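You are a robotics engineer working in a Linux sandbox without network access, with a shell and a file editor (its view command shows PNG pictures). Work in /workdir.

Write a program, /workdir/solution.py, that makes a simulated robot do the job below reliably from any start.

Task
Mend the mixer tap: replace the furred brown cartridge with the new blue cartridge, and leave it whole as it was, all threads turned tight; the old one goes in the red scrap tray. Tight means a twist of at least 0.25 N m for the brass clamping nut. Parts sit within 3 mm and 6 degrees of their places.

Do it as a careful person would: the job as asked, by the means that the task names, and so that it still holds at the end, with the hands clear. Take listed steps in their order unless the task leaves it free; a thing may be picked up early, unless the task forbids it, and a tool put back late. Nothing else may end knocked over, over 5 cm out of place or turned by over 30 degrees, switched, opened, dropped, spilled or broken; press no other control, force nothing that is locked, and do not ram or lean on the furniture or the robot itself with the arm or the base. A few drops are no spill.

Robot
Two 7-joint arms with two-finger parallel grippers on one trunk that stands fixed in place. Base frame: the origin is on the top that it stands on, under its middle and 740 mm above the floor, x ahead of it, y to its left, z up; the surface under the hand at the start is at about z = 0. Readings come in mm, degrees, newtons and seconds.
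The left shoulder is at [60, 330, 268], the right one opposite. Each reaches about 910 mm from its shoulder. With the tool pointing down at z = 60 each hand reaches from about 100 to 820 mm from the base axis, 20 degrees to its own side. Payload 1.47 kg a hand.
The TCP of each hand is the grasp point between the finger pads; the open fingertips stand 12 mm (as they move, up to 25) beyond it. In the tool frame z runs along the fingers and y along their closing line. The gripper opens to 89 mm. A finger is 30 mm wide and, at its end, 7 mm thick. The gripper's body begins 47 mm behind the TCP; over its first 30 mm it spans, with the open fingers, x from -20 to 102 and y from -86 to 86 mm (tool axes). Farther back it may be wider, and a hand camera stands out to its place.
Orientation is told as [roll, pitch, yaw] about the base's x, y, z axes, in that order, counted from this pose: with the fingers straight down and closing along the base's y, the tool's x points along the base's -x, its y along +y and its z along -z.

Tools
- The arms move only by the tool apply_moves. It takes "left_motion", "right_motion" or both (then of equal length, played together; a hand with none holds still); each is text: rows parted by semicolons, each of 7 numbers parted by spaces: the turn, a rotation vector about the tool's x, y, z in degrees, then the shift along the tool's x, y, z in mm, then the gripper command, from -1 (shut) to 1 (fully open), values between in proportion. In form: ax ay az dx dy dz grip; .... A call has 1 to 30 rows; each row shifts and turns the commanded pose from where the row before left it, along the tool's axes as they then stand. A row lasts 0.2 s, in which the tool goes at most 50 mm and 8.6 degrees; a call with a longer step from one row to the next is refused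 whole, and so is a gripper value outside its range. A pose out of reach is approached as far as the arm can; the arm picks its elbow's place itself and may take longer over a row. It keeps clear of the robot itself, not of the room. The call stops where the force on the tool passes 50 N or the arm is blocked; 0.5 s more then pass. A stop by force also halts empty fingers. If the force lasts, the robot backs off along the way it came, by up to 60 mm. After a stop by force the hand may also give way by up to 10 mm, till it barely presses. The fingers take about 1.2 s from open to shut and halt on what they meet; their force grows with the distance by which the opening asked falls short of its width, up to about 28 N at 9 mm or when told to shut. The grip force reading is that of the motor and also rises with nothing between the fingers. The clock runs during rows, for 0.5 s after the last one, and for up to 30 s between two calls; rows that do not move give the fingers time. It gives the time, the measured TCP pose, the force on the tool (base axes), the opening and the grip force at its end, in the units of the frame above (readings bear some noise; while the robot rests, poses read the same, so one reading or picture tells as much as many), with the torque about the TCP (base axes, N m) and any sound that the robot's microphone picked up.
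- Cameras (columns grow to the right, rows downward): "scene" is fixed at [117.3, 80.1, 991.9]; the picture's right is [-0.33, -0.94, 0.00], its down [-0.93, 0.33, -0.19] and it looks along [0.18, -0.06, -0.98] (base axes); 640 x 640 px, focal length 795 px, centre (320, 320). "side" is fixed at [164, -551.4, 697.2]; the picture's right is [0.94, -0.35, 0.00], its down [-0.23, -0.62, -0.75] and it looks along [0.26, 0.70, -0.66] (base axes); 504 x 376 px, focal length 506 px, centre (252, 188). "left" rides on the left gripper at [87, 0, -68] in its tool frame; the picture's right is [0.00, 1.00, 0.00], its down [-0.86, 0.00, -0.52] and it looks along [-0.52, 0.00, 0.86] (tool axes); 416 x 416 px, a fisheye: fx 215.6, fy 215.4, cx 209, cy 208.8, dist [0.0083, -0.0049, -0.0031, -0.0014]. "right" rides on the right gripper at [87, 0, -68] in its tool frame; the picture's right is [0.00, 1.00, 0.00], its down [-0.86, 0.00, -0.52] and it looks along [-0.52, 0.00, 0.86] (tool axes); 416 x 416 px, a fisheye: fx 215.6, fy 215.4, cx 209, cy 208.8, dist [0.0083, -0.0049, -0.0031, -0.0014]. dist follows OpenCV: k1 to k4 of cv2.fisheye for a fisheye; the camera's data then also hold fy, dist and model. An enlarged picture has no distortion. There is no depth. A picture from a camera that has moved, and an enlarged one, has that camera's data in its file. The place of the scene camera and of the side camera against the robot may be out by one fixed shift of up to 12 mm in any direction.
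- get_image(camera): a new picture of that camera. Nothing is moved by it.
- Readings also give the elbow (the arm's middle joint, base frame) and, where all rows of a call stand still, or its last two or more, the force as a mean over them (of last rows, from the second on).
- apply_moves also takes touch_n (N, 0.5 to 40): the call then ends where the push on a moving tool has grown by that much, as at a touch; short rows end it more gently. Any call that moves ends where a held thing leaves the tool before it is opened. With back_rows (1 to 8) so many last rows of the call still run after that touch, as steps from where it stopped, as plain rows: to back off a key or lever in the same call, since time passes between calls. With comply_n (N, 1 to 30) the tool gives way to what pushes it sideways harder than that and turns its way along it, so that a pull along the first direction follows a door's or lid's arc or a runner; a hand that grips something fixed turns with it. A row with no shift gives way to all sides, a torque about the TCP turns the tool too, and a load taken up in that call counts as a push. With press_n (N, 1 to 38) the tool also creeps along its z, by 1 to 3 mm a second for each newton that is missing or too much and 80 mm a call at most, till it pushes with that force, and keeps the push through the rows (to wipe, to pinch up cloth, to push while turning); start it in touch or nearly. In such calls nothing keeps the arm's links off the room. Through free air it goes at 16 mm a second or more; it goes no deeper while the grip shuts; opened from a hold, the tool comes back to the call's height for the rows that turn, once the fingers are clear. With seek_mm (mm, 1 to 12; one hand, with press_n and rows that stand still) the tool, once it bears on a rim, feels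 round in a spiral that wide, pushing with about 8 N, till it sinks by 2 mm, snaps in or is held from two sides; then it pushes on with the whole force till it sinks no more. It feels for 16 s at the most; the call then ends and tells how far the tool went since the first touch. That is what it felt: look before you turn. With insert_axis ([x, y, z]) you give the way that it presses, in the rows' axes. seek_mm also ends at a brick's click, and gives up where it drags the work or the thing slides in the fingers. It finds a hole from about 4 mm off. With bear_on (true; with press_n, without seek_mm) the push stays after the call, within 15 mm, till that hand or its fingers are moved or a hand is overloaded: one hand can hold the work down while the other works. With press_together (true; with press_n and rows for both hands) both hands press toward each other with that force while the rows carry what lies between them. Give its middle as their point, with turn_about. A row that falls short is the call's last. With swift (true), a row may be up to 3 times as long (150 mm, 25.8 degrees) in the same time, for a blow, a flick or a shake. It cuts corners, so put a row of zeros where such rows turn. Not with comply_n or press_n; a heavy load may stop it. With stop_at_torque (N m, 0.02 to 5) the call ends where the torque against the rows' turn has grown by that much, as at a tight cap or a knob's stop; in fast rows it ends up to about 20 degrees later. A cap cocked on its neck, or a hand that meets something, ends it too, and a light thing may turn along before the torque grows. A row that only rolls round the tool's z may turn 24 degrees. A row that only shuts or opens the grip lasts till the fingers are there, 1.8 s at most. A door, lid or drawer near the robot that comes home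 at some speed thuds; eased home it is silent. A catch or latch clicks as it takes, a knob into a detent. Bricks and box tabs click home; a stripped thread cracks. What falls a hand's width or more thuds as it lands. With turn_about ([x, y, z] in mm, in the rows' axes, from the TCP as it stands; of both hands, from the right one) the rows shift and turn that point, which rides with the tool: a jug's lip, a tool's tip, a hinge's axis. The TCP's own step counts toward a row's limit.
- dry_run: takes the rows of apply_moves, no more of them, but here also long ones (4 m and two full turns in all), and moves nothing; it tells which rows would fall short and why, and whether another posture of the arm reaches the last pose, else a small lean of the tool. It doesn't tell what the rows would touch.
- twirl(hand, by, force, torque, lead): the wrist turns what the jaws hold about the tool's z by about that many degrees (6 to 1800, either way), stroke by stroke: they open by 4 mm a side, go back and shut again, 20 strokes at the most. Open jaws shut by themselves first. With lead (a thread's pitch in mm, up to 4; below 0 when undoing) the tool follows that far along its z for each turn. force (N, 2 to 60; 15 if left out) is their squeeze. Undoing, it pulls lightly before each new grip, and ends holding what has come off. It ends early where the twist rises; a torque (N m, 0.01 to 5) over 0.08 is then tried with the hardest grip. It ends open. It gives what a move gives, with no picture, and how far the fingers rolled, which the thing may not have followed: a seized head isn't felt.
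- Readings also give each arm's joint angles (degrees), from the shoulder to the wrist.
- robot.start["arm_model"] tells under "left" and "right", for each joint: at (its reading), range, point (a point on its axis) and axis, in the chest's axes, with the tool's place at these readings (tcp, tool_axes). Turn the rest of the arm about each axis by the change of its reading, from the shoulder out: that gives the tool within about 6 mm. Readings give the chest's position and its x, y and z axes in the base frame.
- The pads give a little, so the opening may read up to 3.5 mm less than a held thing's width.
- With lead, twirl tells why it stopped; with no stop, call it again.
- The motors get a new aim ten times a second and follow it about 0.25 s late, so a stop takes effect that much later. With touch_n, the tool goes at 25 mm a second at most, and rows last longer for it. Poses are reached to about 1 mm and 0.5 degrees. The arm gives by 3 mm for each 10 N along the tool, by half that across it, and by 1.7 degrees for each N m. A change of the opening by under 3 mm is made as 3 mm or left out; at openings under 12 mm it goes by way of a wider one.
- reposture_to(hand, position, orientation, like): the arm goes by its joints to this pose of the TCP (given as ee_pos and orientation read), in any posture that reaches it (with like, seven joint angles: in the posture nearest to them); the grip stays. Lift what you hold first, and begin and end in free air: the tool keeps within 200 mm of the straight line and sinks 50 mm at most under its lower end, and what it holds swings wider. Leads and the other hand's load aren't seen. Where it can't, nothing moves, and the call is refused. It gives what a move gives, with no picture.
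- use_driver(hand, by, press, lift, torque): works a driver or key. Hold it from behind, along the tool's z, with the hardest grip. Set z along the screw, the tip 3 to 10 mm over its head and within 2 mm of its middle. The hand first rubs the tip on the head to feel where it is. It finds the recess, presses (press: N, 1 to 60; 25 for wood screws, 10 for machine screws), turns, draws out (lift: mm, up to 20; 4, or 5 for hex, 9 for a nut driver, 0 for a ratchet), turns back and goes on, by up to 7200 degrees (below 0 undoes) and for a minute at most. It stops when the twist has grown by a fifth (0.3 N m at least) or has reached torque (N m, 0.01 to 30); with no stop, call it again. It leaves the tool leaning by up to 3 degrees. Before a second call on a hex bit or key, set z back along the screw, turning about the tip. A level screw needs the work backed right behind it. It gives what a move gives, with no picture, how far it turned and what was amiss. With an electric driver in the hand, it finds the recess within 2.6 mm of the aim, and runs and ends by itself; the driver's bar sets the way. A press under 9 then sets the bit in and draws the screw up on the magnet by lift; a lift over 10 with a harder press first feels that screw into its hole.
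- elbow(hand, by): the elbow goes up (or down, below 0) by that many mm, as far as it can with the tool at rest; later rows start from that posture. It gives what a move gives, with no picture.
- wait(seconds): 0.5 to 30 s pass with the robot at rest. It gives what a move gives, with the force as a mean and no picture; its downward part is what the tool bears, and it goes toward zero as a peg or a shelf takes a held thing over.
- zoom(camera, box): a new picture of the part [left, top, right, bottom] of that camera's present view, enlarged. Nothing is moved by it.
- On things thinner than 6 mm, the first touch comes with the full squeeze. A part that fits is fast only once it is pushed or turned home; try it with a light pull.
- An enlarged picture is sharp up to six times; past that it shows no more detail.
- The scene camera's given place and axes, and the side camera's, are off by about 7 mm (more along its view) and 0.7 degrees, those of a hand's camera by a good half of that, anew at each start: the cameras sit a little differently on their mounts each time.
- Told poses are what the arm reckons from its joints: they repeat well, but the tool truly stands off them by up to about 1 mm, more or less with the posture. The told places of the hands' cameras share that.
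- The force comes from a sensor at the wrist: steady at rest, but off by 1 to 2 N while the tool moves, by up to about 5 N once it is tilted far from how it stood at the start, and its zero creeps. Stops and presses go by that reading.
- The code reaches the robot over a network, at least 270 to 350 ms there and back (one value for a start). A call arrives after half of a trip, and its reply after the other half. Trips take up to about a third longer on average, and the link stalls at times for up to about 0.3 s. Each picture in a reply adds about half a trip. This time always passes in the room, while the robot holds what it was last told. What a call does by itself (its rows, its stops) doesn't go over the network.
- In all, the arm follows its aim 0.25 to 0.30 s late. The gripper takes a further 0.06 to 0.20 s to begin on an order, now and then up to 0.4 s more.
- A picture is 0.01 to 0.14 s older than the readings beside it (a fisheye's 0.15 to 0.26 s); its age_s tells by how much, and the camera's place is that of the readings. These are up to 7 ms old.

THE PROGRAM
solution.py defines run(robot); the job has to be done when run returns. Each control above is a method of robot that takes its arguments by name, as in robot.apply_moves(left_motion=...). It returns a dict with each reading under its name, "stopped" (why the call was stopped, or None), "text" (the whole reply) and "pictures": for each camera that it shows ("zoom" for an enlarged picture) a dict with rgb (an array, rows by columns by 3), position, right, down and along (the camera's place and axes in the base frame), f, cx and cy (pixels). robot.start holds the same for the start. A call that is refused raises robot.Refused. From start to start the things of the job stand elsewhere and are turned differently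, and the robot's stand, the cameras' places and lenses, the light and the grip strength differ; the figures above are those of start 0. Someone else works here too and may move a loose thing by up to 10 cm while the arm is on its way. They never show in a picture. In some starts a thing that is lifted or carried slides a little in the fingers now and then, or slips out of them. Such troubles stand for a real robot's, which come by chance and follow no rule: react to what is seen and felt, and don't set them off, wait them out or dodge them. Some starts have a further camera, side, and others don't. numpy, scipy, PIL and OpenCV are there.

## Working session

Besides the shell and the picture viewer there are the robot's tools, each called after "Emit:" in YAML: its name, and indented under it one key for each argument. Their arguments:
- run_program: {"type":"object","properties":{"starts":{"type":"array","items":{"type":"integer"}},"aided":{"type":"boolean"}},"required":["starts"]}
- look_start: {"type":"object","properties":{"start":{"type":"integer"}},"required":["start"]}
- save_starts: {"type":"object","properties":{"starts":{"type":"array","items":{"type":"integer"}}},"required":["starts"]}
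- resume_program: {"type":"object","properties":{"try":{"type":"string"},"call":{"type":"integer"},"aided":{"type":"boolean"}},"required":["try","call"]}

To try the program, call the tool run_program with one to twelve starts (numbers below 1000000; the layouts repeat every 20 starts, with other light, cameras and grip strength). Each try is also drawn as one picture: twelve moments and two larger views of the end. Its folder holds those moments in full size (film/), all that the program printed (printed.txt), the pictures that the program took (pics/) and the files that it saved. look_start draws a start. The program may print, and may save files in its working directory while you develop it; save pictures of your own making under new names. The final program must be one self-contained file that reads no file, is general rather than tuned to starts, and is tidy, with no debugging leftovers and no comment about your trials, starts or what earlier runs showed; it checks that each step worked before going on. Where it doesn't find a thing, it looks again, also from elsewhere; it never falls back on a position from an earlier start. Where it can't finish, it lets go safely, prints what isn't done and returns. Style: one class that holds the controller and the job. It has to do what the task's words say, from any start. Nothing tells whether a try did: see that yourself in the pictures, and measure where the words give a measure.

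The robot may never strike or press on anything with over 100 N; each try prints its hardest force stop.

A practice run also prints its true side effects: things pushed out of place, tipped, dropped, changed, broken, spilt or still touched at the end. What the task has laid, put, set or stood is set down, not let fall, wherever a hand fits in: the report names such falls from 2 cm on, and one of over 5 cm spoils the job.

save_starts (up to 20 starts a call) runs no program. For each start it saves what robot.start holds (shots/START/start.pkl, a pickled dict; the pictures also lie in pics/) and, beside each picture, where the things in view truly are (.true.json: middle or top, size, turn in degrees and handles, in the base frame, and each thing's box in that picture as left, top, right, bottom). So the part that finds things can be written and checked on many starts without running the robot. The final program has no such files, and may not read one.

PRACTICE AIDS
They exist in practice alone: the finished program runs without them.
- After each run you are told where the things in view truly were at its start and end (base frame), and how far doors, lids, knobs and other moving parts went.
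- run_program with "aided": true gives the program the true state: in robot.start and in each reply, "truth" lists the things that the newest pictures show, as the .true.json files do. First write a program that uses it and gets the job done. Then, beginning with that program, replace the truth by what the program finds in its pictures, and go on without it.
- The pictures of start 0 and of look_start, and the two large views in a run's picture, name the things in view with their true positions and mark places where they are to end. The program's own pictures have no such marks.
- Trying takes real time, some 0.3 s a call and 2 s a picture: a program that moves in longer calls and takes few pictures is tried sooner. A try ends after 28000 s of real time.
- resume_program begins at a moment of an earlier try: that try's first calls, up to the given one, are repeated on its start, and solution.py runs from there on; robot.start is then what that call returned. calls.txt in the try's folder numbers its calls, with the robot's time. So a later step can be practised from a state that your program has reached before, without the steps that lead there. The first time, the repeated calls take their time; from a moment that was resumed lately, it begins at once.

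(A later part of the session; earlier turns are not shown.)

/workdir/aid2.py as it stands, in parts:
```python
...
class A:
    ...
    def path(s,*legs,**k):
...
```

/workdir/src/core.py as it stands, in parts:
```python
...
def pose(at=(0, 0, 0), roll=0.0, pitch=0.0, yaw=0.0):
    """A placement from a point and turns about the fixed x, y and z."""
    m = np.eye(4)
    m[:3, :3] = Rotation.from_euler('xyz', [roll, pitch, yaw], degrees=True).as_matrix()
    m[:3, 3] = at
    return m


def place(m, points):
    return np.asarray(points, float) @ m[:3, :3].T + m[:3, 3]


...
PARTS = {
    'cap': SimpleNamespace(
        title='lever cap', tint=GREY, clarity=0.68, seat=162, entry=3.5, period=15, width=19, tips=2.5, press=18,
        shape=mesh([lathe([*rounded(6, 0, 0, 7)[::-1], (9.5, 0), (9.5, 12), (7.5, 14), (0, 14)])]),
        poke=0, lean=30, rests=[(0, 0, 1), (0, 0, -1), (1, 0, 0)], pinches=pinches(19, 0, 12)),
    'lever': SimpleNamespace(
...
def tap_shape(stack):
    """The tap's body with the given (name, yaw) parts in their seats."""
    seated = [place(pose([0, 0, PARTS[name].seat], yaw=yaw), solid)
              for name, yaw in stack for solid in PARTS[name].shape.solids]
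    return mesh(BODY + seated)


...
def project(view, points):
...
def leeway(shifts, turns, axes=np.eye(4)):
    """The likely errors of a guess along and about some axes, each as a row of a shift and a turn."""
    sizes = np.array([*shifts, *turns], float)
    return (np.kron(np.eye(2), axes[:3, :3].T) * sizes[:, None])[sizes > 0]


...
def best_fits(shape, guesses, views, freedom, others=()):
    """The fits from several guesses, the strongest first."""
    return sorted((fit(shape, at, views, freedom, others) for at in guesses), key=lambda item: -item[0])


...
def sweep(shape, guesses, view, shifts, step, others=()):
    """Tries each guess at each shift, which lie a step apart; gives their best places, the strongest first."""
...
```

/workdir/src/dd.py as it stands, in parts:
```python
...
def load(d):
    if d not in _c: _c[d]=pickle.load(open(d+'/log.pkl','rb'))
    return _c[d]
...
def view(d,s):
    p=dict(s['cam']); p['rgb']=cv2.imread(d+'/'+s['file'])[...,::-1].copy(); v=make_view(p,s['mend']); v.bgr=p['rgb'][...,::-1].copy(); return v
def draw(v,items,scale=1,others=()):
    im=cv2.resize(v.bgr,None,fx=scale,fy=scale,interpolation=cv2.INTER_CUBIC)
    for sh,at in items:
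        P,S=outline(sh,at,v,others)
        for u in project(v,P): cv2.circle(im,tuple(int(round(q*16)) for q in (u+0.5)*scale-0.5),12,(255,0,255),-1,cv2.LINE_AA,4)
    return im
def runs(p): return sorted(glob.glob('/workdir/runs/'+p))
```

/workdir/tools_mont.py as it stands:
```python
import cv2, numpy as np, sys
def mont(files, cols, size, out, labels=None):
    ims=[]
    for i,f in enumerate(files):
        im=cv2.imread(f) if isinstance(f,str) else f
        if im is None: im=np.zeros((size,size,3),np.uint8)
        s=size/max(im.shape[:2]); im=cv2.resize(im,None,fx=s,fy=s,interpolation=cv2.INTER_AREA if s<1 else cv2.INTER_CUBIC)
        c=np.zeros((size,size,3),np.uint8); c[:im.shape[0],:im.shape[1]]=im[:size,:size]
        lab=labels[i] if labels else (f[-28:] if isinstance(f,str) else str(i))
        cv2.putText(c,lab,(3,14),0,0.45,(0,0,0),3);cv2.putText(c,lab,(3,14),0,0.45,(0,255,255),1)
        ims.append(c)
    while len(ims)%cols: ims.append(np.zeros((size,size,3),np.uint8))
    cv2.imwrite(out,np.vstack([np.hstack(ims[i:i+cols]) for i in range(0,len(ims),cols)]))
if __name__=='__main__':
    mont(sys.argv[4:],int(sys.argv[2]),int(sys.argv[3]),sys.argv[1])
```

```bash
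cd /workdir/runs; grep -n 'put_on new' 033_start130/log.txt; awk '/put_on new/{f=1} /put_on nut/{f=0} f' 033_start130/log.txt | cut -c1-230
```

```text
130: 287    put_on new t 520.1
138: 303    !! put_on new LookupError('the new cartridge slipped out of the fingers')
140: 305    put_on new t 560.9
166: 363    !! put_on new LookupError('the new cartridge is not home')
168: 365    put_on new t 685.9
181: 385    !! put_on new LookupError('the new cartridge is not home')
183: 387    put_on new t 723.7
 287    put_on new t 520.1
 293      examine new spot [292.4  13. ] w 0.77 at [292.9  13.5  49. ] tilt 0 | ERR [0.9 0.5 0. ] yaw 0 truetilt 0 age 0 (3.6s)
 294      choose_grip new plain True width 21 stance [291.4  12.5  77.7   0.    0.  212.3] (0.0s)
 296    . {'touch_n': 5} [291.7, 12.4, 113.1] [-0.2, 0.0, -147.7] F [-0.2, -1.1, -0.3] Tz 0.01 gap 37.6  
 297    . {'touch_n': 5} [291.1, 12.5, 78.2] [-0.2, 0.0, -147.7] F [0.0, -1.1, -0.3] Tz 0.02 gap 37.6  
 299      enter new t 545.5
 301      . {} [300.3, 100.5, 195.6] [-0.3, 0.3, 61.2] F [-0.1, -1.1, -0.4] Tz 0.01 gap 0.0 the held thing left the tool; the comman ['heard: thud']
 303      !! enter new LookupError('the new cartridge slipped out of the fingers')
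 303    !! put_on new LookupError('the new cartridge slipped out of the fingers')
 303    get_ready  t 556.0
 305    put_on new t 560.9
 308      examine new spot [299.5  98.7] w 0.00 NONE true [317.0, 12.0, 27.0] 90 (2.8s)
 308      search new t 563.9
 318        examine new spot [334.  30.] w 0.79 at [316.9  12.4  26.5] tilt 91 | ERR [-0.1  0.4 -0.5] yaw 0 truetilt 90 age 0 (6.7s)
 319      choose_grip new plain False width 21 stance [294.1   0.8  43.4  -1.4  -7.2  29.1] lean (4.523237860726954, array([-0., 75.])) (0.3s)
 321    . {'touch_n': 5} [290.1, -0.5, 77.4] [-1.3, -7.3, 29.1] F [-0.1, -1.0, -0.6] Tz 0.02 gap 37.2  
 322    . {'touch_n': 5} [294.1, 0.8, 42.8] [-1.3, -7.3, 29.1] F [-0.5, -1.0, -0.4] Tz 0.03 gap 37.2  
 324      set_down new t 599.9
 325        landing new [426.5 392.7  78.7  -0.   75.  270. ] (0.1s)
 330        measure_grasp new True w 0.81 rel [ 62.5   0.4 -27.3] tilt 82.6 yaw -61 at [426.7 406.6 145.9] tilt 8 | ERR [ 0.7  0.6 -0.1] yaw 2 truetilt 8 age 0 (0.4s)
 331        landing new [426.  392.4  79.3   0.   75.  269.9] (0.0s)
 333      . {'touch_n': 5} [425.8, 393.1, 99.2] [1.3, 75.3, -87.9] F [-1.6, -3.3, -0.3] Tz -0.22 gap 20.8  
 334      . {'touch_n': 3} [426.2, 392.1, 78.9] [-0.6, 75.3, -90.2] F [-2.0, -3.5, 1.0] Tz -0.25 gap 20.8 the force on the tool changed by as much 
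 336      get_ready  t 625.9
 344      examine new spot [426.  405.9] w 0.69 at [426.4 400.1  49. ] tilt 0 | ERR [0.4 0.1 0. ] yaw -1 truetilt 0 age 0 (3.9s)
 345      choose_grip new plain True width 21 stance [426.9 401.8  77.7   0.    0.   75. ] (0.0s)
 347    . {'touch_n': 5} [426.6, 402.0, 112.6] [0.3, 0.0, 75.1] F [0.1, -1.4, -0.5] Tz 0.03 gap 36.8  
 348    . {'touch_n': 5} [426.8, 402.4, 78.1] [0.0, -0.2, 75.1] F [0.0, -1.2, -0.7] Tz 0.02 gap 36.8  
 350      enter new t 658.0
 353        measure_grasp new True w 0.75 rel [ -0.    0.2 -68.2] tilt 0.2 yaw -179 at [302.1 135.8 173.1] tilt 0 | ERR [0.1 0.8 0.1] yaw -0 truetilt 0 age 0 (0.5s)
 354        measure_tap new w 0.70 [304.5 135.8  -0.5] yaw -180.0 | true [281.0, 135.0, 52.0] -90.0 (0.4s)
 357      . {'touch_n': 4} [304.7, 135.6, 142.1] [-0.2, -0.2, -0.6] F [0.1, -0.9, -0.2] Tz 0.02 gap 20.8 the force on the tool changed by as much 
 358    . {'press_n': 5} [305.4, 135.0, 142.0] [-0.3, -0.3, -0.6] F [-0.2, -0.9, 5.1] Tz 0.02 gap 20.8  
 363          measure_tap  w 0.72 [304.2 135.8  -0.5] yaw -179.9 | true [281.0, 135.0, 52.0] -90.0 (0.4s)
 363        find_on_tap new w 0.84 rel [ 0.5  0.2 76.3] at [301.9 135.7 114.9] tilt 0 | ERR [-1.1  0.7  1.9] yaw 0 truetilt 0 age 0 (0.7s)
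 363      misfit new 2.3 true [74.0, 153.0] (0.7s)
 363    !! put_on new LookupError('the new cartridge is not home')
 363    get_ready  t 680.7
 365    put_on new t 685.9
 367        measure_tap  w 0.73 [304.2 135.8  -0.5] yaw -179.9 | true [281.0, 135.0, 52.0] -90.0 (0.3s)
 367      find_on_tap new w 0.83 rel [ 0.5  0.2 76.1] at [301.9 135.7 114.7] tilt 0 | ERR [-1.1  0.7  1.7] yaw 0 truetilt 0 age 0 (0.7s)
 368      choose_grip new plain True width 21 stance [303.7 135.7 143.3  -0.   -0.1   0.2] (0.0s)
 370    . {'touch_n': 5} [303.5, 136.3, 143.9] [0.0, 0.1, 0.5] F [-0.1, -1.1, -0.6] Tz 0.02 gap 37.2  
 372      enter new t 699.9
 375        measure_grasp new True w 0.75 rel [  2.    0.7 -70.9] tilt 0.4 yaw 180 at [305.  137.  170.1] tilt 1 | ERR [ 1.   1.  -0.9] yaw -0 truetilt 0 age 0 (0.6s)
 376        measure_tap new w 0.71 [304.2 135.8  -0.5] yaw -179.9 | true [281.0, 135.0, 52.0] -90.0 (0.4s)
 379      . {'touch_n': 4} [302.3, 135.4, 144.3] [0.1, -0.4, 0.5] F [0.4, -0.6, 0.1] Tz 0.02 gap 20.8 the force on the tool changed by as much 
 380    . {'press_n': 5} [302.7, 134.6, 144.4] [0.1, -0.4, 0.5] F [0.5, 1.6, 5.8] Tz 0.01 gap 20.8  
 385          measure_tap  w 0.72 [304.4 135.6  -0.5] yaw -179.7 | true [281.0, 135.0, 52.0] -90.0 (0.2s)
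 385        find_on_tap new w 0.81 rel [ 0.8  0.4 76.2] at [301.9 135.3 114.7] tilt 0 | ERR [-1.1  0.3  1.7] yaw -0 truetilt 0 age 0 (0.5s)
 385      misfit new 2.2 true [74.0, 153.0] (0.5s)
 385    !! put_on new LookupError('the new cartridge is not home')
 385    get_ready  t 719.1
 387    put_on new t 723.7
 389        measure_tap  w 0.71 [304.4 135.6  -0.5] yaw -179.8 | true [281.0, 135.0, 52.0] -90.0 (0.3s)
 389      find_on_tap new w 0.83 rel [ 0.6  0.5 75.9] at [301.9 135.2 114.5] tilt 0 | ERR [-1.1  0.2  1.5] yaw -0 truetilt 0 age 0 (0.7s)
 390      choose_grip new plain True width 21 stance [303.6 135.3 143.1  -0.2  -0.1   0.5] (0.0s)
 392    . {'touch_n': 5} [303.5, 135.8, 142.9] [-0.3, 0.0, 0.3] F [-0.2, -1.0, -0.5] Tz 0.02 gap 37.2  
 394      enter new t 736.6
 397        measure_grasp new True w 0.77 rel [  2.    0.  -70.2] tilt 1.2 yaw -180 at [305.3 135.6 170.3] tilt 1 | ERR [ 1.3  0.6 -0.7] yaw -0 truetilt 0 age 0 (0.7s)
 398        measure_tap new w 0.69 [304.4 135.6  -0.5] yaw -179.8 | true [281.0, 135.0, 52.0] -90.0 (0.4s)
 401      . {'touch_n': 4} [301.8, 135.4, 143.4] [0.1, -1.4, -0.2] F [0.4, -1.0, 0.4] Tz 0.02 gap 20.8 the force on the tool changed by as much 
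 402    . {'press_n': 5} [301.6, 135.5, 143.4] [-0.1, -1.6, -0.1] F [1.2, -1.2, 3.3] Tz 0.03 gap 20.8  
 407          measure_tap  w 0.74 [304.1 135.8  -0.5] yaw -179.9 | true [281.0, 135.0, 52.0] -90.0 (0.4s)
 407        find_on_tap new w 0.82 rel [ 0.4 -0.  75.9] at [301.8 135.9 114.5] tilt 0 | ERR [-1.2  0.9  1.5] yaw -0 truetilt 0 age 0 (0.8s)
 407      misfit new 1.9 true [74.0, 153.0] (0.8s)
```

```bash
cd /workdir/runs; grep -B14 -A6 '!!' 033_start133/log.txt | cut -c1-220; echo; grep -B10 -A6 'missed' 033_start138/log.txt | cut -c1-220
```

```text
 274        twist nut 0.21 yaw 241.7 (0.0s)
 279        twist nut 0.34 yaw 240.4 (0.0s)
 284        twist nut 0.26 yaw 238.8 (0.0s)
 289        twist nut 0.34 yaw 237.7 (0.0s)
 294        twist nut 0.45 yaw 236.4 (0.0s)
 299        twist nut 0.56 yaw 234.9 (0.0s)
 304          measure_tap  w 0.74 [304.5 135.   -0.2] yaw 179.8 | true [281.0, 135.0, 52.0] -90.0 (0.2s)
 304        find_on_tap nut w 0.57 rel [ 0.5  0.  86.2] at [304.1 135.  100.6] tilt 0 | ERR [-0.9 -0.   0.6] yaw -0 truetilt 0 age 0 (0.7s)
 304      misfit nut 0.2 true [86.0, 115.0] (0.7s)
 304    put_on dome t 588.9
 310      examine dome spot [421.6 215. ] w 0.46 at [421.7 214.4  30.5] tilt 0 | ERR [-0.3 -0.6  0.5] yaw 0 truetilt 0 age 0 (2.4s)
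 311      choose_grip dome plain True width 55 stance [421.7 214.4  48.3   0.    0.   -1.4] (0.0s)
 313    . {'touch_n': 5} [421.5, 214.6, 82.6] [0.0, 0.0, -1.3] F [0.6, 0.2, -0.1] Tz -0.01 gap 70.7  
 314    . {'touch_n': 5} [421.6, 214.6, 68.6] [-0.1, -0.1, -1.3] F [0.2, 1.2, 0.9] Tz 0.01 gap 70.7 the force on the tool changed by as much 
 316    !! put_on dome LookupError('the fingers missed the dome cover')
 316    get_ready  t 610.1
 318    put_on dome t 614.5
 326      examine dome spot [421.7 214.4] w 0.50 at [444.1 149.4  30.6] tilt 0 | ERR [-0.9 -0.6  0.6] yaw 0 truetilt 0 age 0 (4.1s)
 327      choose_grip dome plain True width 55 stance [444.1 149.4  48.4   0.    0.    1.4] (0.0s)
 329    . {'touch_n': 5} [444.4, 149.3, 82.7] [0.1, -0.1, 1.5] F [0.4, 0.2, -0.5] Tz 0.01 gap 70.7  
 330    . {'touch_n': 5} [444.6, 149.4, 47.5] [0.2, 0.0, 1.5] F [0.5, 0.2, -0.5] Tz 0.0 gap 70.7  
--
 361        measure_grasp ring True w 0.67 rel [ -0.1  -0.3 -27. ] tilt 0.3 yaw -180 at [304.6 135.6 198.2] tilt 0 | ERR [ 0.6 -0.4  0.2] yaw 0 truetilt 0 age 0 (0.5s)
 362        measure_tap ring w 0.70 [304.  135.   -0.2] yaw 179.8 | true [281.0, 135.0, 52.0] -90.0 (0.4s)
 365      . {'touch_n': 4} [304.1, 135.3, 149.6] [-0.3, -0.2, -0.2] F [0.0, 0.7, 0.2] Tz 0.0 gap 35.9 the force on the tool changed by as much 
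 366    . {'press_n': 3} [303.9, 135.3, 149.6] [-0.3, -0.2, -0.2] F [-1.0, 1.5, 4.8] Tz 0.0 gap 35.9  
 371          measure_tap  w 0.74 [304.  135.   -0.2] yaw 179.8 | true [281.0, 135.0, 52.0] -90.0 (0.4s)
 371        find_on_tap ring w 0.60 rel [  0.6  -0.2 122.2] at [303.4 135.2 128. ] tilt 0 | ERR [-0.6  0.2 -1. ] yaw 0 truetilt 0 age 0 (0.6s)
 371      misfit ring -0.8 true [123.0, 135.0] (0.6s)
 371    put_on lever t 717.3
 378      examine lever spot [387.2   6.2] w 0.58 at [387.9   7.5  25.5] tilt 0 | ERR [ 0.9  0.5 -0.5] yaw -1 truetilt 0 age 0 (4.4s)
 379      choose_grip lever plain True width 41.5 stance [415.8   7.1  38.4   0.    0.   -0.8] (0.0s)
 381    . {'touch_n': 5} [415.7, 7.0, 72.5] [0.2, 0.1, -0.7] F [-0.1, 0.3, -0.5] Tz 0.0 gap 58.1  
 382    . {'touch_n': 5} [415.7, 6.9, 37.6] [0.2, 0.1, -0.7] F [0.2, 0.7, -0.3] Tz 0.0 gap 58.1  
 384      enter lever t 745.5
 387        measure_grasp lever True w 0.71 rel [  4.6  -0.  -38. ] tilt 0.8 yaw -179 at [281.  134.7 197. ] tilt 1 | ERR [1.  0.7 0. ] yaw -1 truetilt 1 age 0 (0.8s)
 387      !! enter lever LookupError('the lever sits badly in the fingers')
 387    !! put_on lever LookupError('the lever sits badly in the fingers')
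 387    set_down lever t 751.2
 388      landing lever [345.1   2.7  49.1   0.   -5.   -0.2] (0.0s)
 391      measure_grasp lever True w 0.75 rel [  5.2   0.  -38. ] tilt 1.1 yaw -179 at [324.7   2.4 118.9] tilt 6 | ERR [ 0.7  0.4 -0.1] yaw -1 truetilt 6 age 0 (0.7s)
 392      landing lever [347.4   3.   48.   -0.7   0.9  -0.2] (0.0s)
 394    . {'touch_n': 5} [348.2, 2.9, 68.5] [-1.0, 0.7, -0.2] F [0.2, 0.7, -1.1] Tz -0.01 gap 42.2  
 395    . {'touch_n': 3} [348.1, 2.6, 47.4] [-1.0, 0.7, -0.2] F [0.1, 0.7, 0.1] Tz 0.0 gap 42.2 the force on the tool changed by as much 

 296        landing nut [422.  128.8  36.8   0.   65.  270. ] (0.0s)
 302        measure_grasp nut True w 0.74 rel [ 19.4  -0.2 -15.2] tilt 70.3 yaw -90 at [422.6 136.  121.4] tilt 5 | ERR [0.6 1.  0.4] yaw -0 truetilt 5 age 0 (0.4s)
 303        landing nut [422.2 129.1  35.9   0.   65.  269.9] (0.0s)
 305      . {'touch_n': 5} [421.9, 129.3, 54.3] [-0.6, 65.1, -91.0] F [-1.8, 1.6, -0.3] Tz -0.25 gap 48.9  
 306      . {'touch_n': 3} [421.4, 129.3, 37.0] [-0.6, 65.1, -90.5] F [-1.9, 1.8, 1.0] Tz -0.23 gap 48.9 the force on the tool changed by as much 
 308      get_ready  t 576.6
 316      examine nut spot [421.2 136.3] w 0.69 at [420.8 136.3  24.6] tilt 0 | ERR [-0.2  1.3 -0.4] yaw -0 truetilt 0 age 0 (3.6s)
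 317      choose_grip nut plain True width 42.5 stance [420.8 136.3  40.3   0.    0.   60. ] (0.0s)
 319    . {'touch_n': 5} [421.2, 136.3, 75.3] [-0.2, 0.3, 60.2] F [0.7, 0.0, 0.1] Tz 0.0 gap 58.0  
 320    . {'touch_n': 5} [420.5, 136.0, 40.6] [-0.2, 0.3, 60.2] F [0.6, -0.1, -0.1] Tz 0.0 gap 58.0  
 323    !! put_on nut LookupError('the fingers missed the clamping nut')
 323    get_ready  t 609.1
 325    put_on nut t 614.0
 328      examine nut spot [420.8 136.3] w 0.00 NONE true [421.0, 85.0, 25.0] 0 (1.4s)
 328      search nut t 617.1
 336        examine nut spot [412.  88.] w 0.68 at [420.8  86.2  24.6] tilt 0 | ERR [-0.2  1.2 -0.4] yaw -0 truetilt 0 age 0 (3.3s)
 337      choose_grip nut plain True width 42.5 stance [420.8  86.2  40.3   0.    0.    6.8] (0.0s)
```

```bash
cd /workdir/runs; for p in new nut dome ring lever cap; do echo "$p:"; grep -h "misfit $p" 03[1-3]_*/log.txt 02[6-7]_*/log.txt | awk '{printf "%s(%s) ", $4, $6}' | tr -d '[,'; echo; done
```

```text
new:
0.2(74.0) 0.2(74.0) 0.1(74.0) 0.5(74.0) 1.7(74.0) 1.5(74.0) 1.3(74.0) 0.5(74.0) 1.2(74.0) 1.0(74.0) 1.6(74.0) 1.4(74.0) 1.0(74.0) 1.5(74.0) 1.8(74.0) 1.5(74.0) 2.3(74.0) 2.2(74.0) 1.9(74.0) 1.5(74.0) 1.7(74.0) 1.7(74.0) 1.3(74.0) 1.1(74.0) 1.0(74.0) 1.4(74.0) 1.3(74.0) 1.5(74.0) 1.6(74.0) 0.7(74.0) 
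nut:
0.4(86.0) 0.3(86.0) 0.0(86.0) 0.9(86.0) 0.5(86.0) 0.2(86.0) 0.2(86.0) -0.0(86.0) -0.1(86.0) 0.2(86.0) 0.7(86.0) -0.1(86.0) 0.2(86.0) 0.4(86.0) 0.5(86.0) 0.1(86.0) 0.5(86.0) 0.4(86.0) 0.2(86.0) -0.1(86.0) -0.2(86.0) 0.0(86.0) 0.4(86.0) 0.6(86.0) 0.2(86.0) 0.1(86.0) -0.2(86.0) -0.1(86.0) 
dome:
-0.7(82.0) -0.4(82.0) -0.8(82.0) -0.9(82.0) -0.7(82.0) -1.1(82.0) -0.1(82.0) -1.1(82.0) -0.8(82.0) -0.6(82.0) -0.0(82.0) -1.7(82.0) -0.1(82.0) -0.3(82.0) -0.5(82.0) -1.1(82.0) -0.9(82.0) -0.3(82.0) -0.4(82.0) -0.3(82.0) -0.2(82.0) -0.7(82.0) -1.0(82.0) -0.4(82.0) -0.8(82.0) 0.7(82.0) -1.0(82.0) -0.9(82.0) 
ring:
-0.5(123.0) -0.2(123.0) -1.0(123.0) -0.3(123.0) -0.3(123.0) -0.1(123.0) -0.4(123.0) -1.2(123.0) -0.6(123.0) -0.6(123.0) -0.6(123.0) -0.4(123.0) -0.3(123.0) -0.3(123.0) -0.3(123.0) -0.9(123.0) -0.5(123.0) -1.3(123.0) -0.8(123.0) -0.9(123.0) -0.4(123.0) -0.5(123.0) -0.9(123.0) -0.5(123.0) -0.3(123.0) -1.0(123.0) -0.6(123.0) -0.4(123.0) 
lever:
-0.3(137.0) 0.3(137.0) -0.1(137.0) 0.4(137.0) 0.2(137.0) -0.5(137.0) -0.5(137.0) 0.1(138.0) -0.6(137.0) -0.2(137.0) 0.1(137.0) -0.9(137.0) -0.4(137.0) -0.4(137.0) 1.1(138.0) 0.0(137.0) -0.2(137.0) -0.4(137.0) -0.8(137.0) -0.0(137.0) -0.4(137.0) -0.7(137.0) -0.6(137.0) -0.5(137.0) -0.4(137.0) 0.1(137.0) -0.9(137.0) -0.3(137.0) -0.8(137.0) -0.7(137.0) -0.7(137.0) -0.9(137.0) -0.5(137.0) -0.2(137.0) -0.3(137.0) -0.9(137.0) -0.7(137.0) -1.0(137.0) -0.7(137.0) -0.7(137.0) -0.5(137.0) -1.0(137.0) -0.7(137.0) 
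cap:
-0.3(162.0) -0.1(162.0) -0.9(162.0) -0.6(162.0) -0.4(162.0) -0.5(162.0) -0.6(162.0) -0.7(162.0) -0.3(162.0) -0.1(162.0) -0.0(162.0) -1.0(162.0) -0.2(162.0) -0.2(162.0) -0.4(162.0) -0.4(162.0) -0.6(162.0) -0.2(162.0) -0.9(162.0) -0.2(162.0) -0.6(162.0) 0.0(162.0) -0.1(162.0) -0.7(162.0) -0.3(162.0) -0.0(162.0) -0.2(162.0) -0.8(162.0) -0.1(162.0) -0.9(162.0) -0.4(162.0) -0.5(162.0) 
```

```bash
cd /workdir/src; cat dd.py; ls ../runs/033_start130 | grep -E 'misfit|find_on_tap' | head -30; grep -E 'calibrate|spot_tap' ../runs/03[23]_*/log.txt | cut -c1-170
```

```text
import sys,pickle,glob,time; sys.path.insert(0,'/workdir')
from tools_mont import mont
from core import *
np.set_printoptions(suppress=True,precision=1,linewidth=220)
_c={}
def load(d):
    if d not in _c: _c[d]=pickle.load(open(d+'/log.pkl','rb'))
    return _c[d]
def shots(d,tag=''): return [s for s in load(d)[1] if s['tags'] and s['tags'][-1].startswith(tag)]
def shot(d,n): return [s for s in load(d)[1] if s['n']==n][0]
def view(d,s):
    p=dict(s['cam']); p['rgb']=cv2.imread(d+'/'+s['file'])[...,::-1].copy(); v=make_view(p,s['mend']); v.bgr=p['rgb'][...,::-1].copy(); return v
def draw(v,items,scale=1,others=()):
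    im=cv2.resize(v.bgr,None,fx=scale,fy=scale,interpolation=cv2.INTER_CUBIC)
    for sh,at in items:
        P,S=outline(sh,at,v,others)
        for u in project(v,P): cv2.circle(im,tuple(int(round(q*16)) for q in (u+0.5)*scale-0.5),12,(255,0,255),-1,cv2.LINE_AA,4)
    return im
def runs(p): return sorted(glob.glob('/workdir/runs/'+p))
0068_find_on_tap-cap_measure_tap.png
0140_find_on_tap-lever_measure_tap.png
0159_find_on_tap-ring_measure_tap.png
0199_find_on_tap-dome_measure_tap.png
0218_find_on_tap-nut_measure_tap.png
0219_find_on_tap-nut_measure_tap.png
0257_find_on_tap-old_measure_tap.png
0363_find_on_tap-new_measure_tap.png
0367_find_on_tap-new_measure_tap.png
0385_find_on_tap-new_measure_tap.png
0389_find_on_tap-new_measure_tap.png
0407_find_on_tap-new_measure_tap.png
0483_find_on_tap-nut_measure_tap.png
0508_find_on_tap-dome_measure_tap.png
0534_find_on_tap-ring_measure_tap.png
0560_find_on_tap-lever_measure_tap.png
0587_find_on_tap-cap_measure_tap.png
../runs/032_start120/log.txt:   5    spot_tap  w 0.61 [313.4 135.7   0. ] yaw 179.8 | true [281.0, 135.0, 52.0] -90.0 (4.1s)
../runs/032_start120/log.txt:  35    calibrate  [-1.7 -3.  -7.2] [305.2 135.3  -0.4] yaw 179.8 | true [281.0, 135.0, 52.0] -90.0 (3.7s)
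../runs/032_start121/log.txt:   5    spot_tap  w 0.64 [302.1 134.8   0. ] yaw 179.5 | true [281.0, 135.0, 52.0] -90.0 (3.9s)
../runs/032_start121/log.txt:  35    calibrate  [ 0.   0.3 -0.2] [304.6 135.4  -0. ] yaw 179.5 | true [281.0, 135.0, 52.0] -90.0 (3.8s)
../runs/032_start122/log.txt:   5    spot_tap  w 0.61 [302.6 184.2   0. ] yaw 180.0 | true [281.0, 185.0, 52.0] -90.0 (3.8s)
../runs/032_start122/log.txt:  50    calibrate  [-1.  -1.3  7.9] [305.2 184.4  -0. ] yaw 180.0 | true [281.0, 185.0, 52.0] -90.0 (5.4s)
../runs/032_start123/log.txt:   5    spot_tap  w 0.64 [252.8  79.    0. ] yaw -178.8 | true [231.0, 85.0, 52.0] -90.0 (4.0s)
../runs/032_start123/log.txt:  50    calibrate  [ 2.7 -1.1  5. ] [254.8  83.1  -0.1] yaw -178.8 | true [231.0, 85.0, 52.0] -90.0 (5.4s)
../runs/032_start124/log.txt:   5    spot_tap  w 0.62 [312.7 133.1   0. ] yaw -179.3 | true [281.0, 135.0, 52.0] -90.0 (4.0s)
../runs/032_start124/log.txt:  35    calibrate  [ 3.2 -3.1 -5.2] [305.2 135.4   0.1] yaw -179.3 | true [281.0, 135.0, 52.0] -90.0 (3.7s)
../runs/032_start125/log.txt:   5    spot_tap  w 0.67 [308.9 185.2   0. ] yaw -179.9 | true [281.0, 185.0, 52.0] -90.0 (3.9s)
../runs/032_start125/log.txt:  35    calibrate  [-0.1 -1.2 -5.6] [305.6 185.2  -0.3] yaw -179.9 | true [281.0, 185.0, 52.0] -90.0 (3.7s)
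../runs/032_start126/log.txt:   5    spot_tap  w 0.64 [303.5 136.    0. ] yaw 179.7 | true [281.0, 135.0, 52.0] -90.0 (4.0s)
../runs/032_start126/log.txt:  50    calibrate  [-2.3  0.3 -1. ] [305.1 134.5  -0.4] yaw 179.7 | true [281.0, 135.0, 52.0] -90.0 (5.3s)
../runs/032_start127/log.txt:   5    spot_tap  w 0.62 [251.1  82.    0. ] yaw -180.0 | true [231.0, 85.0, 52.0] -90.0 (3.9s)
../runs/032_start127/log.txt:  50    calibrate  [-0.4  0.3  4.3] [254.4  84.6  -0.2] yaw -180.0 | true [231.0, 85.0, 52.0] -90.0 (5.7s)
../runs/032_start128/log.txt:   5    spot_tap  w 0.63 [308.4 180.4   0. ] yaw 179.9 | true [281.0, 185.0, 52.0] -90.0 (4.0s)
../runs/032_start128/log.txt:  50    calibrate  [ 2.6  1.1 -6. ] [304.6 184.8  -0.1] yaw 179.9 | true [281.0, 185.0, 52.0] -90.0 (5.3s)
../runs/032_start129/log.txt:   5    spot_tap  w 0.65 [303.  139.7   0. ] yaw -179.7 | true [281.0, 135.0, 52.0] -90.0 (3.9s)
../runs/032_start129/log.txt:  35    calibrate  [-1.6  2.4 -1.1] [304.4 136.5   0.4] yaw -179.7 | true [281.0, 135.0, 52.0] -90.0 (3.8s)
../runs/032_start130/log.txt:   5    spot_tap  w 0.63 [304.8 133.6   0. ] yaw -180.0 | true [281.0, 135.0, 52.0] -90.0 (3.9s)
../runs/032_start130/log.txt:  50    calibrate  [ 2.9 -0.1 -3.7] [305.  135.3  -0.4] yaw -180.0 | true [281.0, 135.0, 52.0] -90.0 (5.4s)
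../runs/032_start131/log.txt:   5    spot_tap  w 0.64 [307.5 136.6   0. ] yaw 179.2 | true [281.0, 135.0, 52.0] -90.0 (3.8s)
../runs/032_start131/log.txt:  35    calibrate  [ 0.2 -1.  -6.5] [304.4 135.6  -0.3] yaw 179.2 | true [281.0, 135.0, 52.0] -90.0 (3.8s)
../runs/033_start130/log.txt:   5    spot_tap  w 0.64 [304.6 133.5   0. ] yaw -180.0 | true [281.0, 135.0, 52.0] -90.0 (3.7s)
../runs/033_start130/log.txt:  50    calibrate  [ 2.9  0.  -3.6] [305.  135.2  -0.5] yaw -180.0 | true [281.0, 135.0, 52.0] -90.0 (5.3s)
../runs/033_start132/log.txt:   5    spot_tap  w 0.63 [302.4 139.3   0. ] yaw 179.9 | true [281.0, 135.0, 52.0] -90.0 (3.8s)
../runs/033_start132/log.txt:  35    calibrate  [-3.3 -0.7  5.7] [304.9 134.4   0.2] yaw 179.9 | true [281.0, 135.0, 52.0] -90.0 (3.6s)
../runs/033_start133/log.txt:   5    spot_tap  w 0.63 [302.7 131.5   0. ] yaw -179.5 | true [281.0, 135.0, 52.0] -90.0 (3.9s)
../runs/033_start133/log.txt:  35    calibrate  [0.8 1.1 0.4] [304.6 134.7  -0.2] yaw -179.5 | true [281.0, 135.0, 52.0] -90.0 (3.5s)
../runs/033_start134/log.txt:   5    spot_tap  w 0.64 [308.4 133.6   0. ] yaw -180.0 | true [281.0, 135.0, 52.0] -90.0 (3.7s)
../runs/033_start134/log.txt:  35    calibrate  [ 1.9 -0.5 -8. ] [304.7 134.9   0.3] yaw -180.0 | true [281.0, 135.0, 52.0] -90.0 (3.6s)
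../runs/033_start135/log.txt:   5    spot_tap  w 0.63 [310.5 185.9   0. ] yaw 179.4 | true [281.0, 185.0, 52.0] -90.0 (3.8s)
../runs/033_start135/log.txt:  35    calibrate  [-1.3 -1.6 -8.2] [304.7 184.7   0. ] yaw 179.4 | true [281.0, 185.0, 52.0] -90.0 (3.7s)
../runs/033_start136/log.txt:   5    spot_tap  w 0.63 [307.5 133.    0. ] yaw 179.3 | true [281.0, 135.0, 52.0] -90.0 (3.7s)
../runs/033_start136/log.txt:  35    calibrate  [ 1.1 -0.5 -1.8] [305.5 135.    0.1] yaw 179.3 | true [281.0, 135.0, 52.0] -90.0 (3.7s)
../runs/033_start137/log.txt:   5    spot_tap  w 0.61 [254.1  86.3   0. ] yaw -179.3 | true [231.0, 85.0, 52.0] -90.0 (3.7s)
../runs/033_start137/log.txt:  35    calibrate  [-0.1  0.2 -4.9] [254.7  84.6  -0.3] yaw -179.3 | true [231.0, 85.0, 52.0] -90.0 (3.5s)
../runs/033_start138/log.txt:   5    spot_tap  w 0.62 [303.5 137.8   0. ] yaw 179.9 | true [281.0, 135.0, 52.0] -90.0 (3.9s)
../runs/033_start138/log.txt:  35    calibrate  [-0.3  2.7  0.4] [305.1 136.1   0.3] yaw 179.9 | true [281.0, 135.0, 52.0] -90.0 (3.4s)
../runs/033_start139/log.txt:   5    spot_tap  w 0.61 [307.  138.1   0. ] yaw -180.0 | true [281.0, 135.0, 52.0] -90.0 (4.0s)
../runs/033_start139/log.txt:  35    calibrate  [-2.9  0.1 -2.5] [304.8 135.6  -0.1] yaw -180.0 | true [281.0, 135.0, 52.0] -90.0 (3.5s)
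../runs/033_start140/log.txt:   5    spot_tap  w 0.61 [306.4 135.1   0. ] yaw -179.3 | true [281.0, 135.0, 52.0] -90.0 (3.8s)
../runs/033_start140/log.txt:  35    calibrate  [-0.6 -2.5 -2.7] [305.1 136.   -0.6] yaw -179.3 | true [281.0, 135.0, 52.0] -90.0 (3.7s)
../runs/033_start141/log.txt:   5    spot_tap  w 0.67 [304.6 131.8   0. ] yaw 180.0 | true [281.0, 135.0, 52.0] -90.0 (3.8s)
../runs/033_start141/log.txt:  35    calibrate  [ 3.2  3.7 -3.2] [304.5 135.9   0.3] yaw 180.0 | true [281.0, 135.0, 52.0] -90.0 (3.5s)
../runs/033_start142/log.txt:   5    spot_tap  w 0.62 [308.2 183.5   0. ] yaw -180.0 | true [281.0, 185.0, 52.0] -90.0 (3.9s)
../runs/033_start142/log.txt:  35    calibrate  [ 1.1 -1.7 -5. ] [304.8 184.9   0. ] yaw -180.0 | true [281.0, 185.0, 52.0] -90.0 (3.6s)
```

```bash
cd /workdir/src; cat > /tmp/v1.py <<'E'
import sys; sys.path.insert(0,'/workdir/src')
from dd import *
ims=[]
for d in runs('033_start13[0245]'):
    s=[s for s in load(d)[1] if 'find_on_tap-new' in s['tags']][0]
    v=view(d,s)
    tap=s['tap']
    at=tap@pose([0,0,74])
    oth=[(tap_shape(tuple(s['stack'].items())),tap)]
    c=project(v,place(at,[0,0,45])); 
    im=draw(v,[(PARTS['new'].shape,at)],2,oth); raw=cv2.resize(v.bgr,None,fx=2,fy=2,interpolation=cv2.INTER_CUBIC)
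    x,y=(c*2).astype(int); h=300
    ims.append(np.vstack([raw[max(y-h,0):max(y-h,0)+2*h,x-200:x+200],im[max(y-h,0):max(y-h,0)+2*h,x-200:x+200]]))
    print(d,v.size,ims[-1].shape)
H=min(i.shape[0] for i in ims)
cv2.imwrite('/workdir/v/a.png',np.hstack([i[:H] for i in ims]))
E
python /tmp/v1.py
```

```text
/workdir/runs/033_start130 [416 416] (1154, 400, 3)
/workdir/runs/033_start132 [416 416] (1162, 400, 3)
/workdir/runs/033_start134 [416 416] (1170, 400, 3)
/workdir/runs/033_start135 [416 416] (1158, 400, 3)
```

View /workdir/v/a.png

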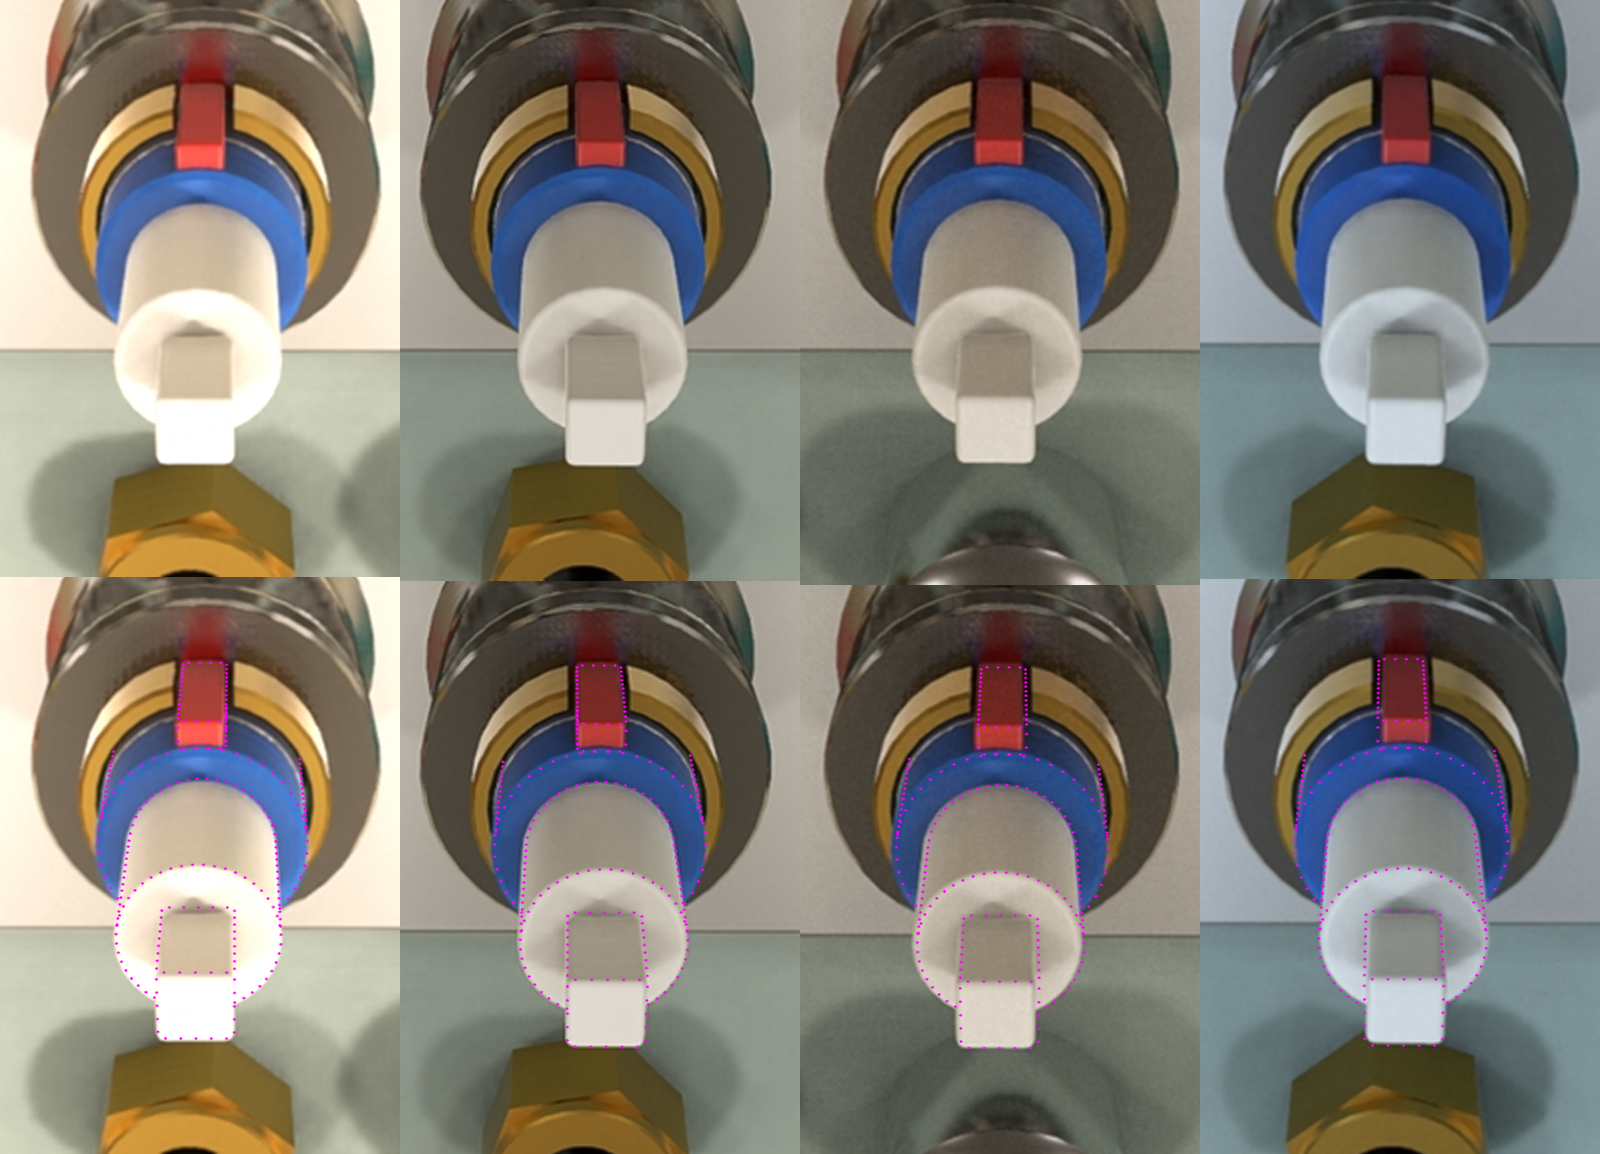

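```bash
cd /workdir/src; cat > /tmp/v2.py <<'E'
import sys; sys.path.insert(0,'/workdir/src')
from dd import *
from multiprocessing import Pool
def one(d):
    out=[]
    sh=load(d)[1]
    for i,s in enumerate(sh):
        t=[x for x in s['tags'] if x.startswith('find_on_tap-')]
        if not t or not s['tags'][-1].startswith('measure_tap'): continue
        name=t[0].split('-')[1]; part=PARTS[name]
        tr=s['truth'].get(name)
        if tr is None or abs(tr['foot_top_z'][0]-part.seat)>0.6: continue
        v=view(d,s); tap=sh[i+1]['tap'] if i+1<len(sh) else s['tap']
        others=[(tap_shape(tuple(s['stack'].items())),tap)]
        turns=np.arange(0,part.period,15); swivel=5*(len(turns)>1)
        seats=[tap@pose([0,0,part.seat],yaw=t) for t in turns]
        seats=seats[:1]+sweep(part.shape,seats,v,np.zeros((1,3)),2,others)[:4]
        row=[]
        for lat in (0.6,0.3,0.15):
            w,at=best_fits(part.shape,seats,[v],leeway((lat,lat,2),(0.5,0.5,swivel)),others)[0]
            r=inv(tap)@at
            row+= [w/part.clarity,r[0,3],r[2,3]-part.seat]
        out.append((name,row))
    return out
if __name__=='__main__':
    with Pool(4) as p: res=sum(p.map(one,runs('03[23]_*')),[])
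    np.set_printoptions(precision=2)
    for n in PARTS:
        a=np.array([r for m,r in res if m==n])
        print(n,len(a)); print('  mean',a.mean(0)); print('  min ',a.min(0)); print('  max ',a.max(0))
E
nproc; time OMP_NUM_THREADS=1 python /tmp/v2.py
```

```text
2
cap 49
  mean [ 1.07 -0.67 -0.41  1.06 -0.4  -0.03  1.05 -0.14  0.33]
  min  [ 1.02 -1.13 -1.12  1.02 -0.77 -0.61  1.   -0.23 -0.11]
  max  [ 1.13 -0.08  0.02  1.12 -0.05  0.28  1.12 -0.02  0.7 ]
lever 46
  mean [ 1.09 -0.47 -0.3   1.08 -0.22  0.04  1.06 -0.01  0.34]
  min  [ 0.96 -1.42 -1.01  0.95 -0.6  -0.53  0.84 -0.24 -0.16]
  max  [1.17 0.4  0.66 1.16 0.26 0.8  1.14 0.34 1.2 ]
ring 48
  mean [ 0.97 -0.16 -0.49  0.97 -0.09 -0.37  0.95 -0.02 -0.26]
  min  [ 0.87 -0.81 -1.33  0.85 -0.6  -1.63  0.79 -0.24 -1.9 ]
  max  [1.04 0.82 0.   1.04 0.41 0.23 1.04 0.14 0.89]
dome 48
  mean [ 1.07 -0.06 -0.65  1.06  0.24 -0.4   1.05  0.37 -0.27]
  min  [ 0.92 -1.03 -1.73  0.92 -0.62 -1.29  0.89 -0.13 -1.07]
  max  [1.21 0.73 0.73 1.17 0.71 0.69 1.17 0.59 0.59]
nut 72
  mean [ 0.95  0.18  0.05  0.95  0.14 -0.02  0.94  0.1  -0.12]
  min  [ 0.86 -0.65 -0.75  0.86 -0.42 -0.72  0.85 -0.16 -0.84]
  max  [1.01 0.66 0.72 1.01 0.51 0.8  1.01 0.29 1.22]
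old 24
  mean [ 1.26 -0.04  1.53  1.26 -0.03  1.55  1.26 -0.02  1.58]
  min  [ 1.2  -0.48  0.6   1.2  -0.34  0.9   1.2  -0.24  1.32]
  max  [1.31 0.28 2.08 1.31 0.25 1.95 1.31 0.23 1.92]
new 28
  mean [1.36 0.47 1.47 1.36 0.37 1.11 1.32 0.25 0.68]
  min  [ 1.27 -0.15  0.52  1.25 -0.12  0.43  1.18 -0.11  0.19]
  max  [1.44 0.96 2.32 1.42 0.77 1.9  1.4  0.49 1.5 ]
real	2m3.215s
user	3m48.534s
sys	0m4.125s
```

```bash
cd /workdir/src; cat > /tmp/v3.py <<'E'
import sys; sys.path.insert(0,'/workdir/src')
from dd import *
ims=[]
d='/workdir/runs/033_start134'
for name in ('ring','dome','cap'):
    ss=[s for s in load(d)[1] if s['tags'][-1] in ('examine-'+name,'measure_grasp-'+name) or 'find_on_tap-'+name in s['tags']]
    row=[cv2.imread(d+'/'+s['file']) for s in ss]
    row=[r for r in row if r.shape[0]==416]
    row=[row[i] for i in (0,1,len(row)-4,len(row)-3)]
    ims.append(np.hstack(row))
cv2.imwrite('/workdir/v/a.png',np.vstack(ims))
E
python /tmp/v3.py; ls /workdir/shots | head -3; cat /workdir/shots/0/pics/*scene.true.json | head -c 3000
```

```text
0
1
10
{"time_s": 0.0, "things": [{"name": "new blue cartridge", "centre": [232.0, -4.0, 49.0], "size": [30.0, 33.0, 78.0], "yaw": 57.0, "tilt": 0, "foot_top_z": [10.0, 89.0], "box": [330, 330, 355, 360]}, {"name": "yellow limit ring", "centre": [305.0, 135.0, 129.0], "size": [36.0, 36.0, 12.0], "yaw": -90.0, "tilt": 0, "foot_top_z": [123.0, 135.0]}, {"name": "chrome dome cover", "centre": [305.0, 135.0, 102.0], "size": [55.0, 55.0, 40.0], "yaw": -90.0, "tilt": 0, "foot_top_z": [82.0, 123.0], "box": [184, 291, 235, 342]}, {"name": "chrome tap lever", "centre": [276.0, 135.0, 152.0], "size": [42.0, 99.0, 31.0], "yaw": -90.0, "tilt": 0, "foot_top_z": [137.0, 168.0], "box": [184, 288, 234, 378]}, {"name": "black lever cap",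 "centre": [305.0, 135.0, 169.0], "size": [19.0, 19.0, 14.0], "yaw": -90.0, "tilt": 0, "foot_top_z": [162.0, 176.0], "box": [192, 295, 211, 315]}, {"name": "red scrap tray", "top": [231.0, -95.0, 14.0], "size": [104.0, 84.0], "yaw": 168.0}, {"name": "red scrap tray", "centre": [231.0, -95.0, 25.0], "size": [110.0, 90.0, 30.0], "yaw": 168.0, "tilt": 0, "foot_top_z": [10.0, 40.0], "box": [371, 273, 455, 370]}, {"name": "tap body", "centre": [281.0, 135.0, 52.0], "size": [130.0, 167.0, 84.0], "yaw": -90.0, "tilt": 0, "foot_top_z": [10.0, 94.0], "box": [153, 268, 283, 409]}, {"name": "tap service board", "centre": [340.0, 135.0, 5.0], "size": [660.0, 280.0, 10.0], "yaw": -90.0, "tilt": 0, "foot_top_z": [0.0, 10.0], "box": [0, 161, 491, 497]}, {"name": "tap leaflet", "centre": [605.0, 80.0, 133.0], "size": [420.0, 193.0, 265.0], "yaw": -87.0, "tilt": 0, "foot_top_z": [0.0, 265.0], "box": [0, 0, 340, 231]}]}
```

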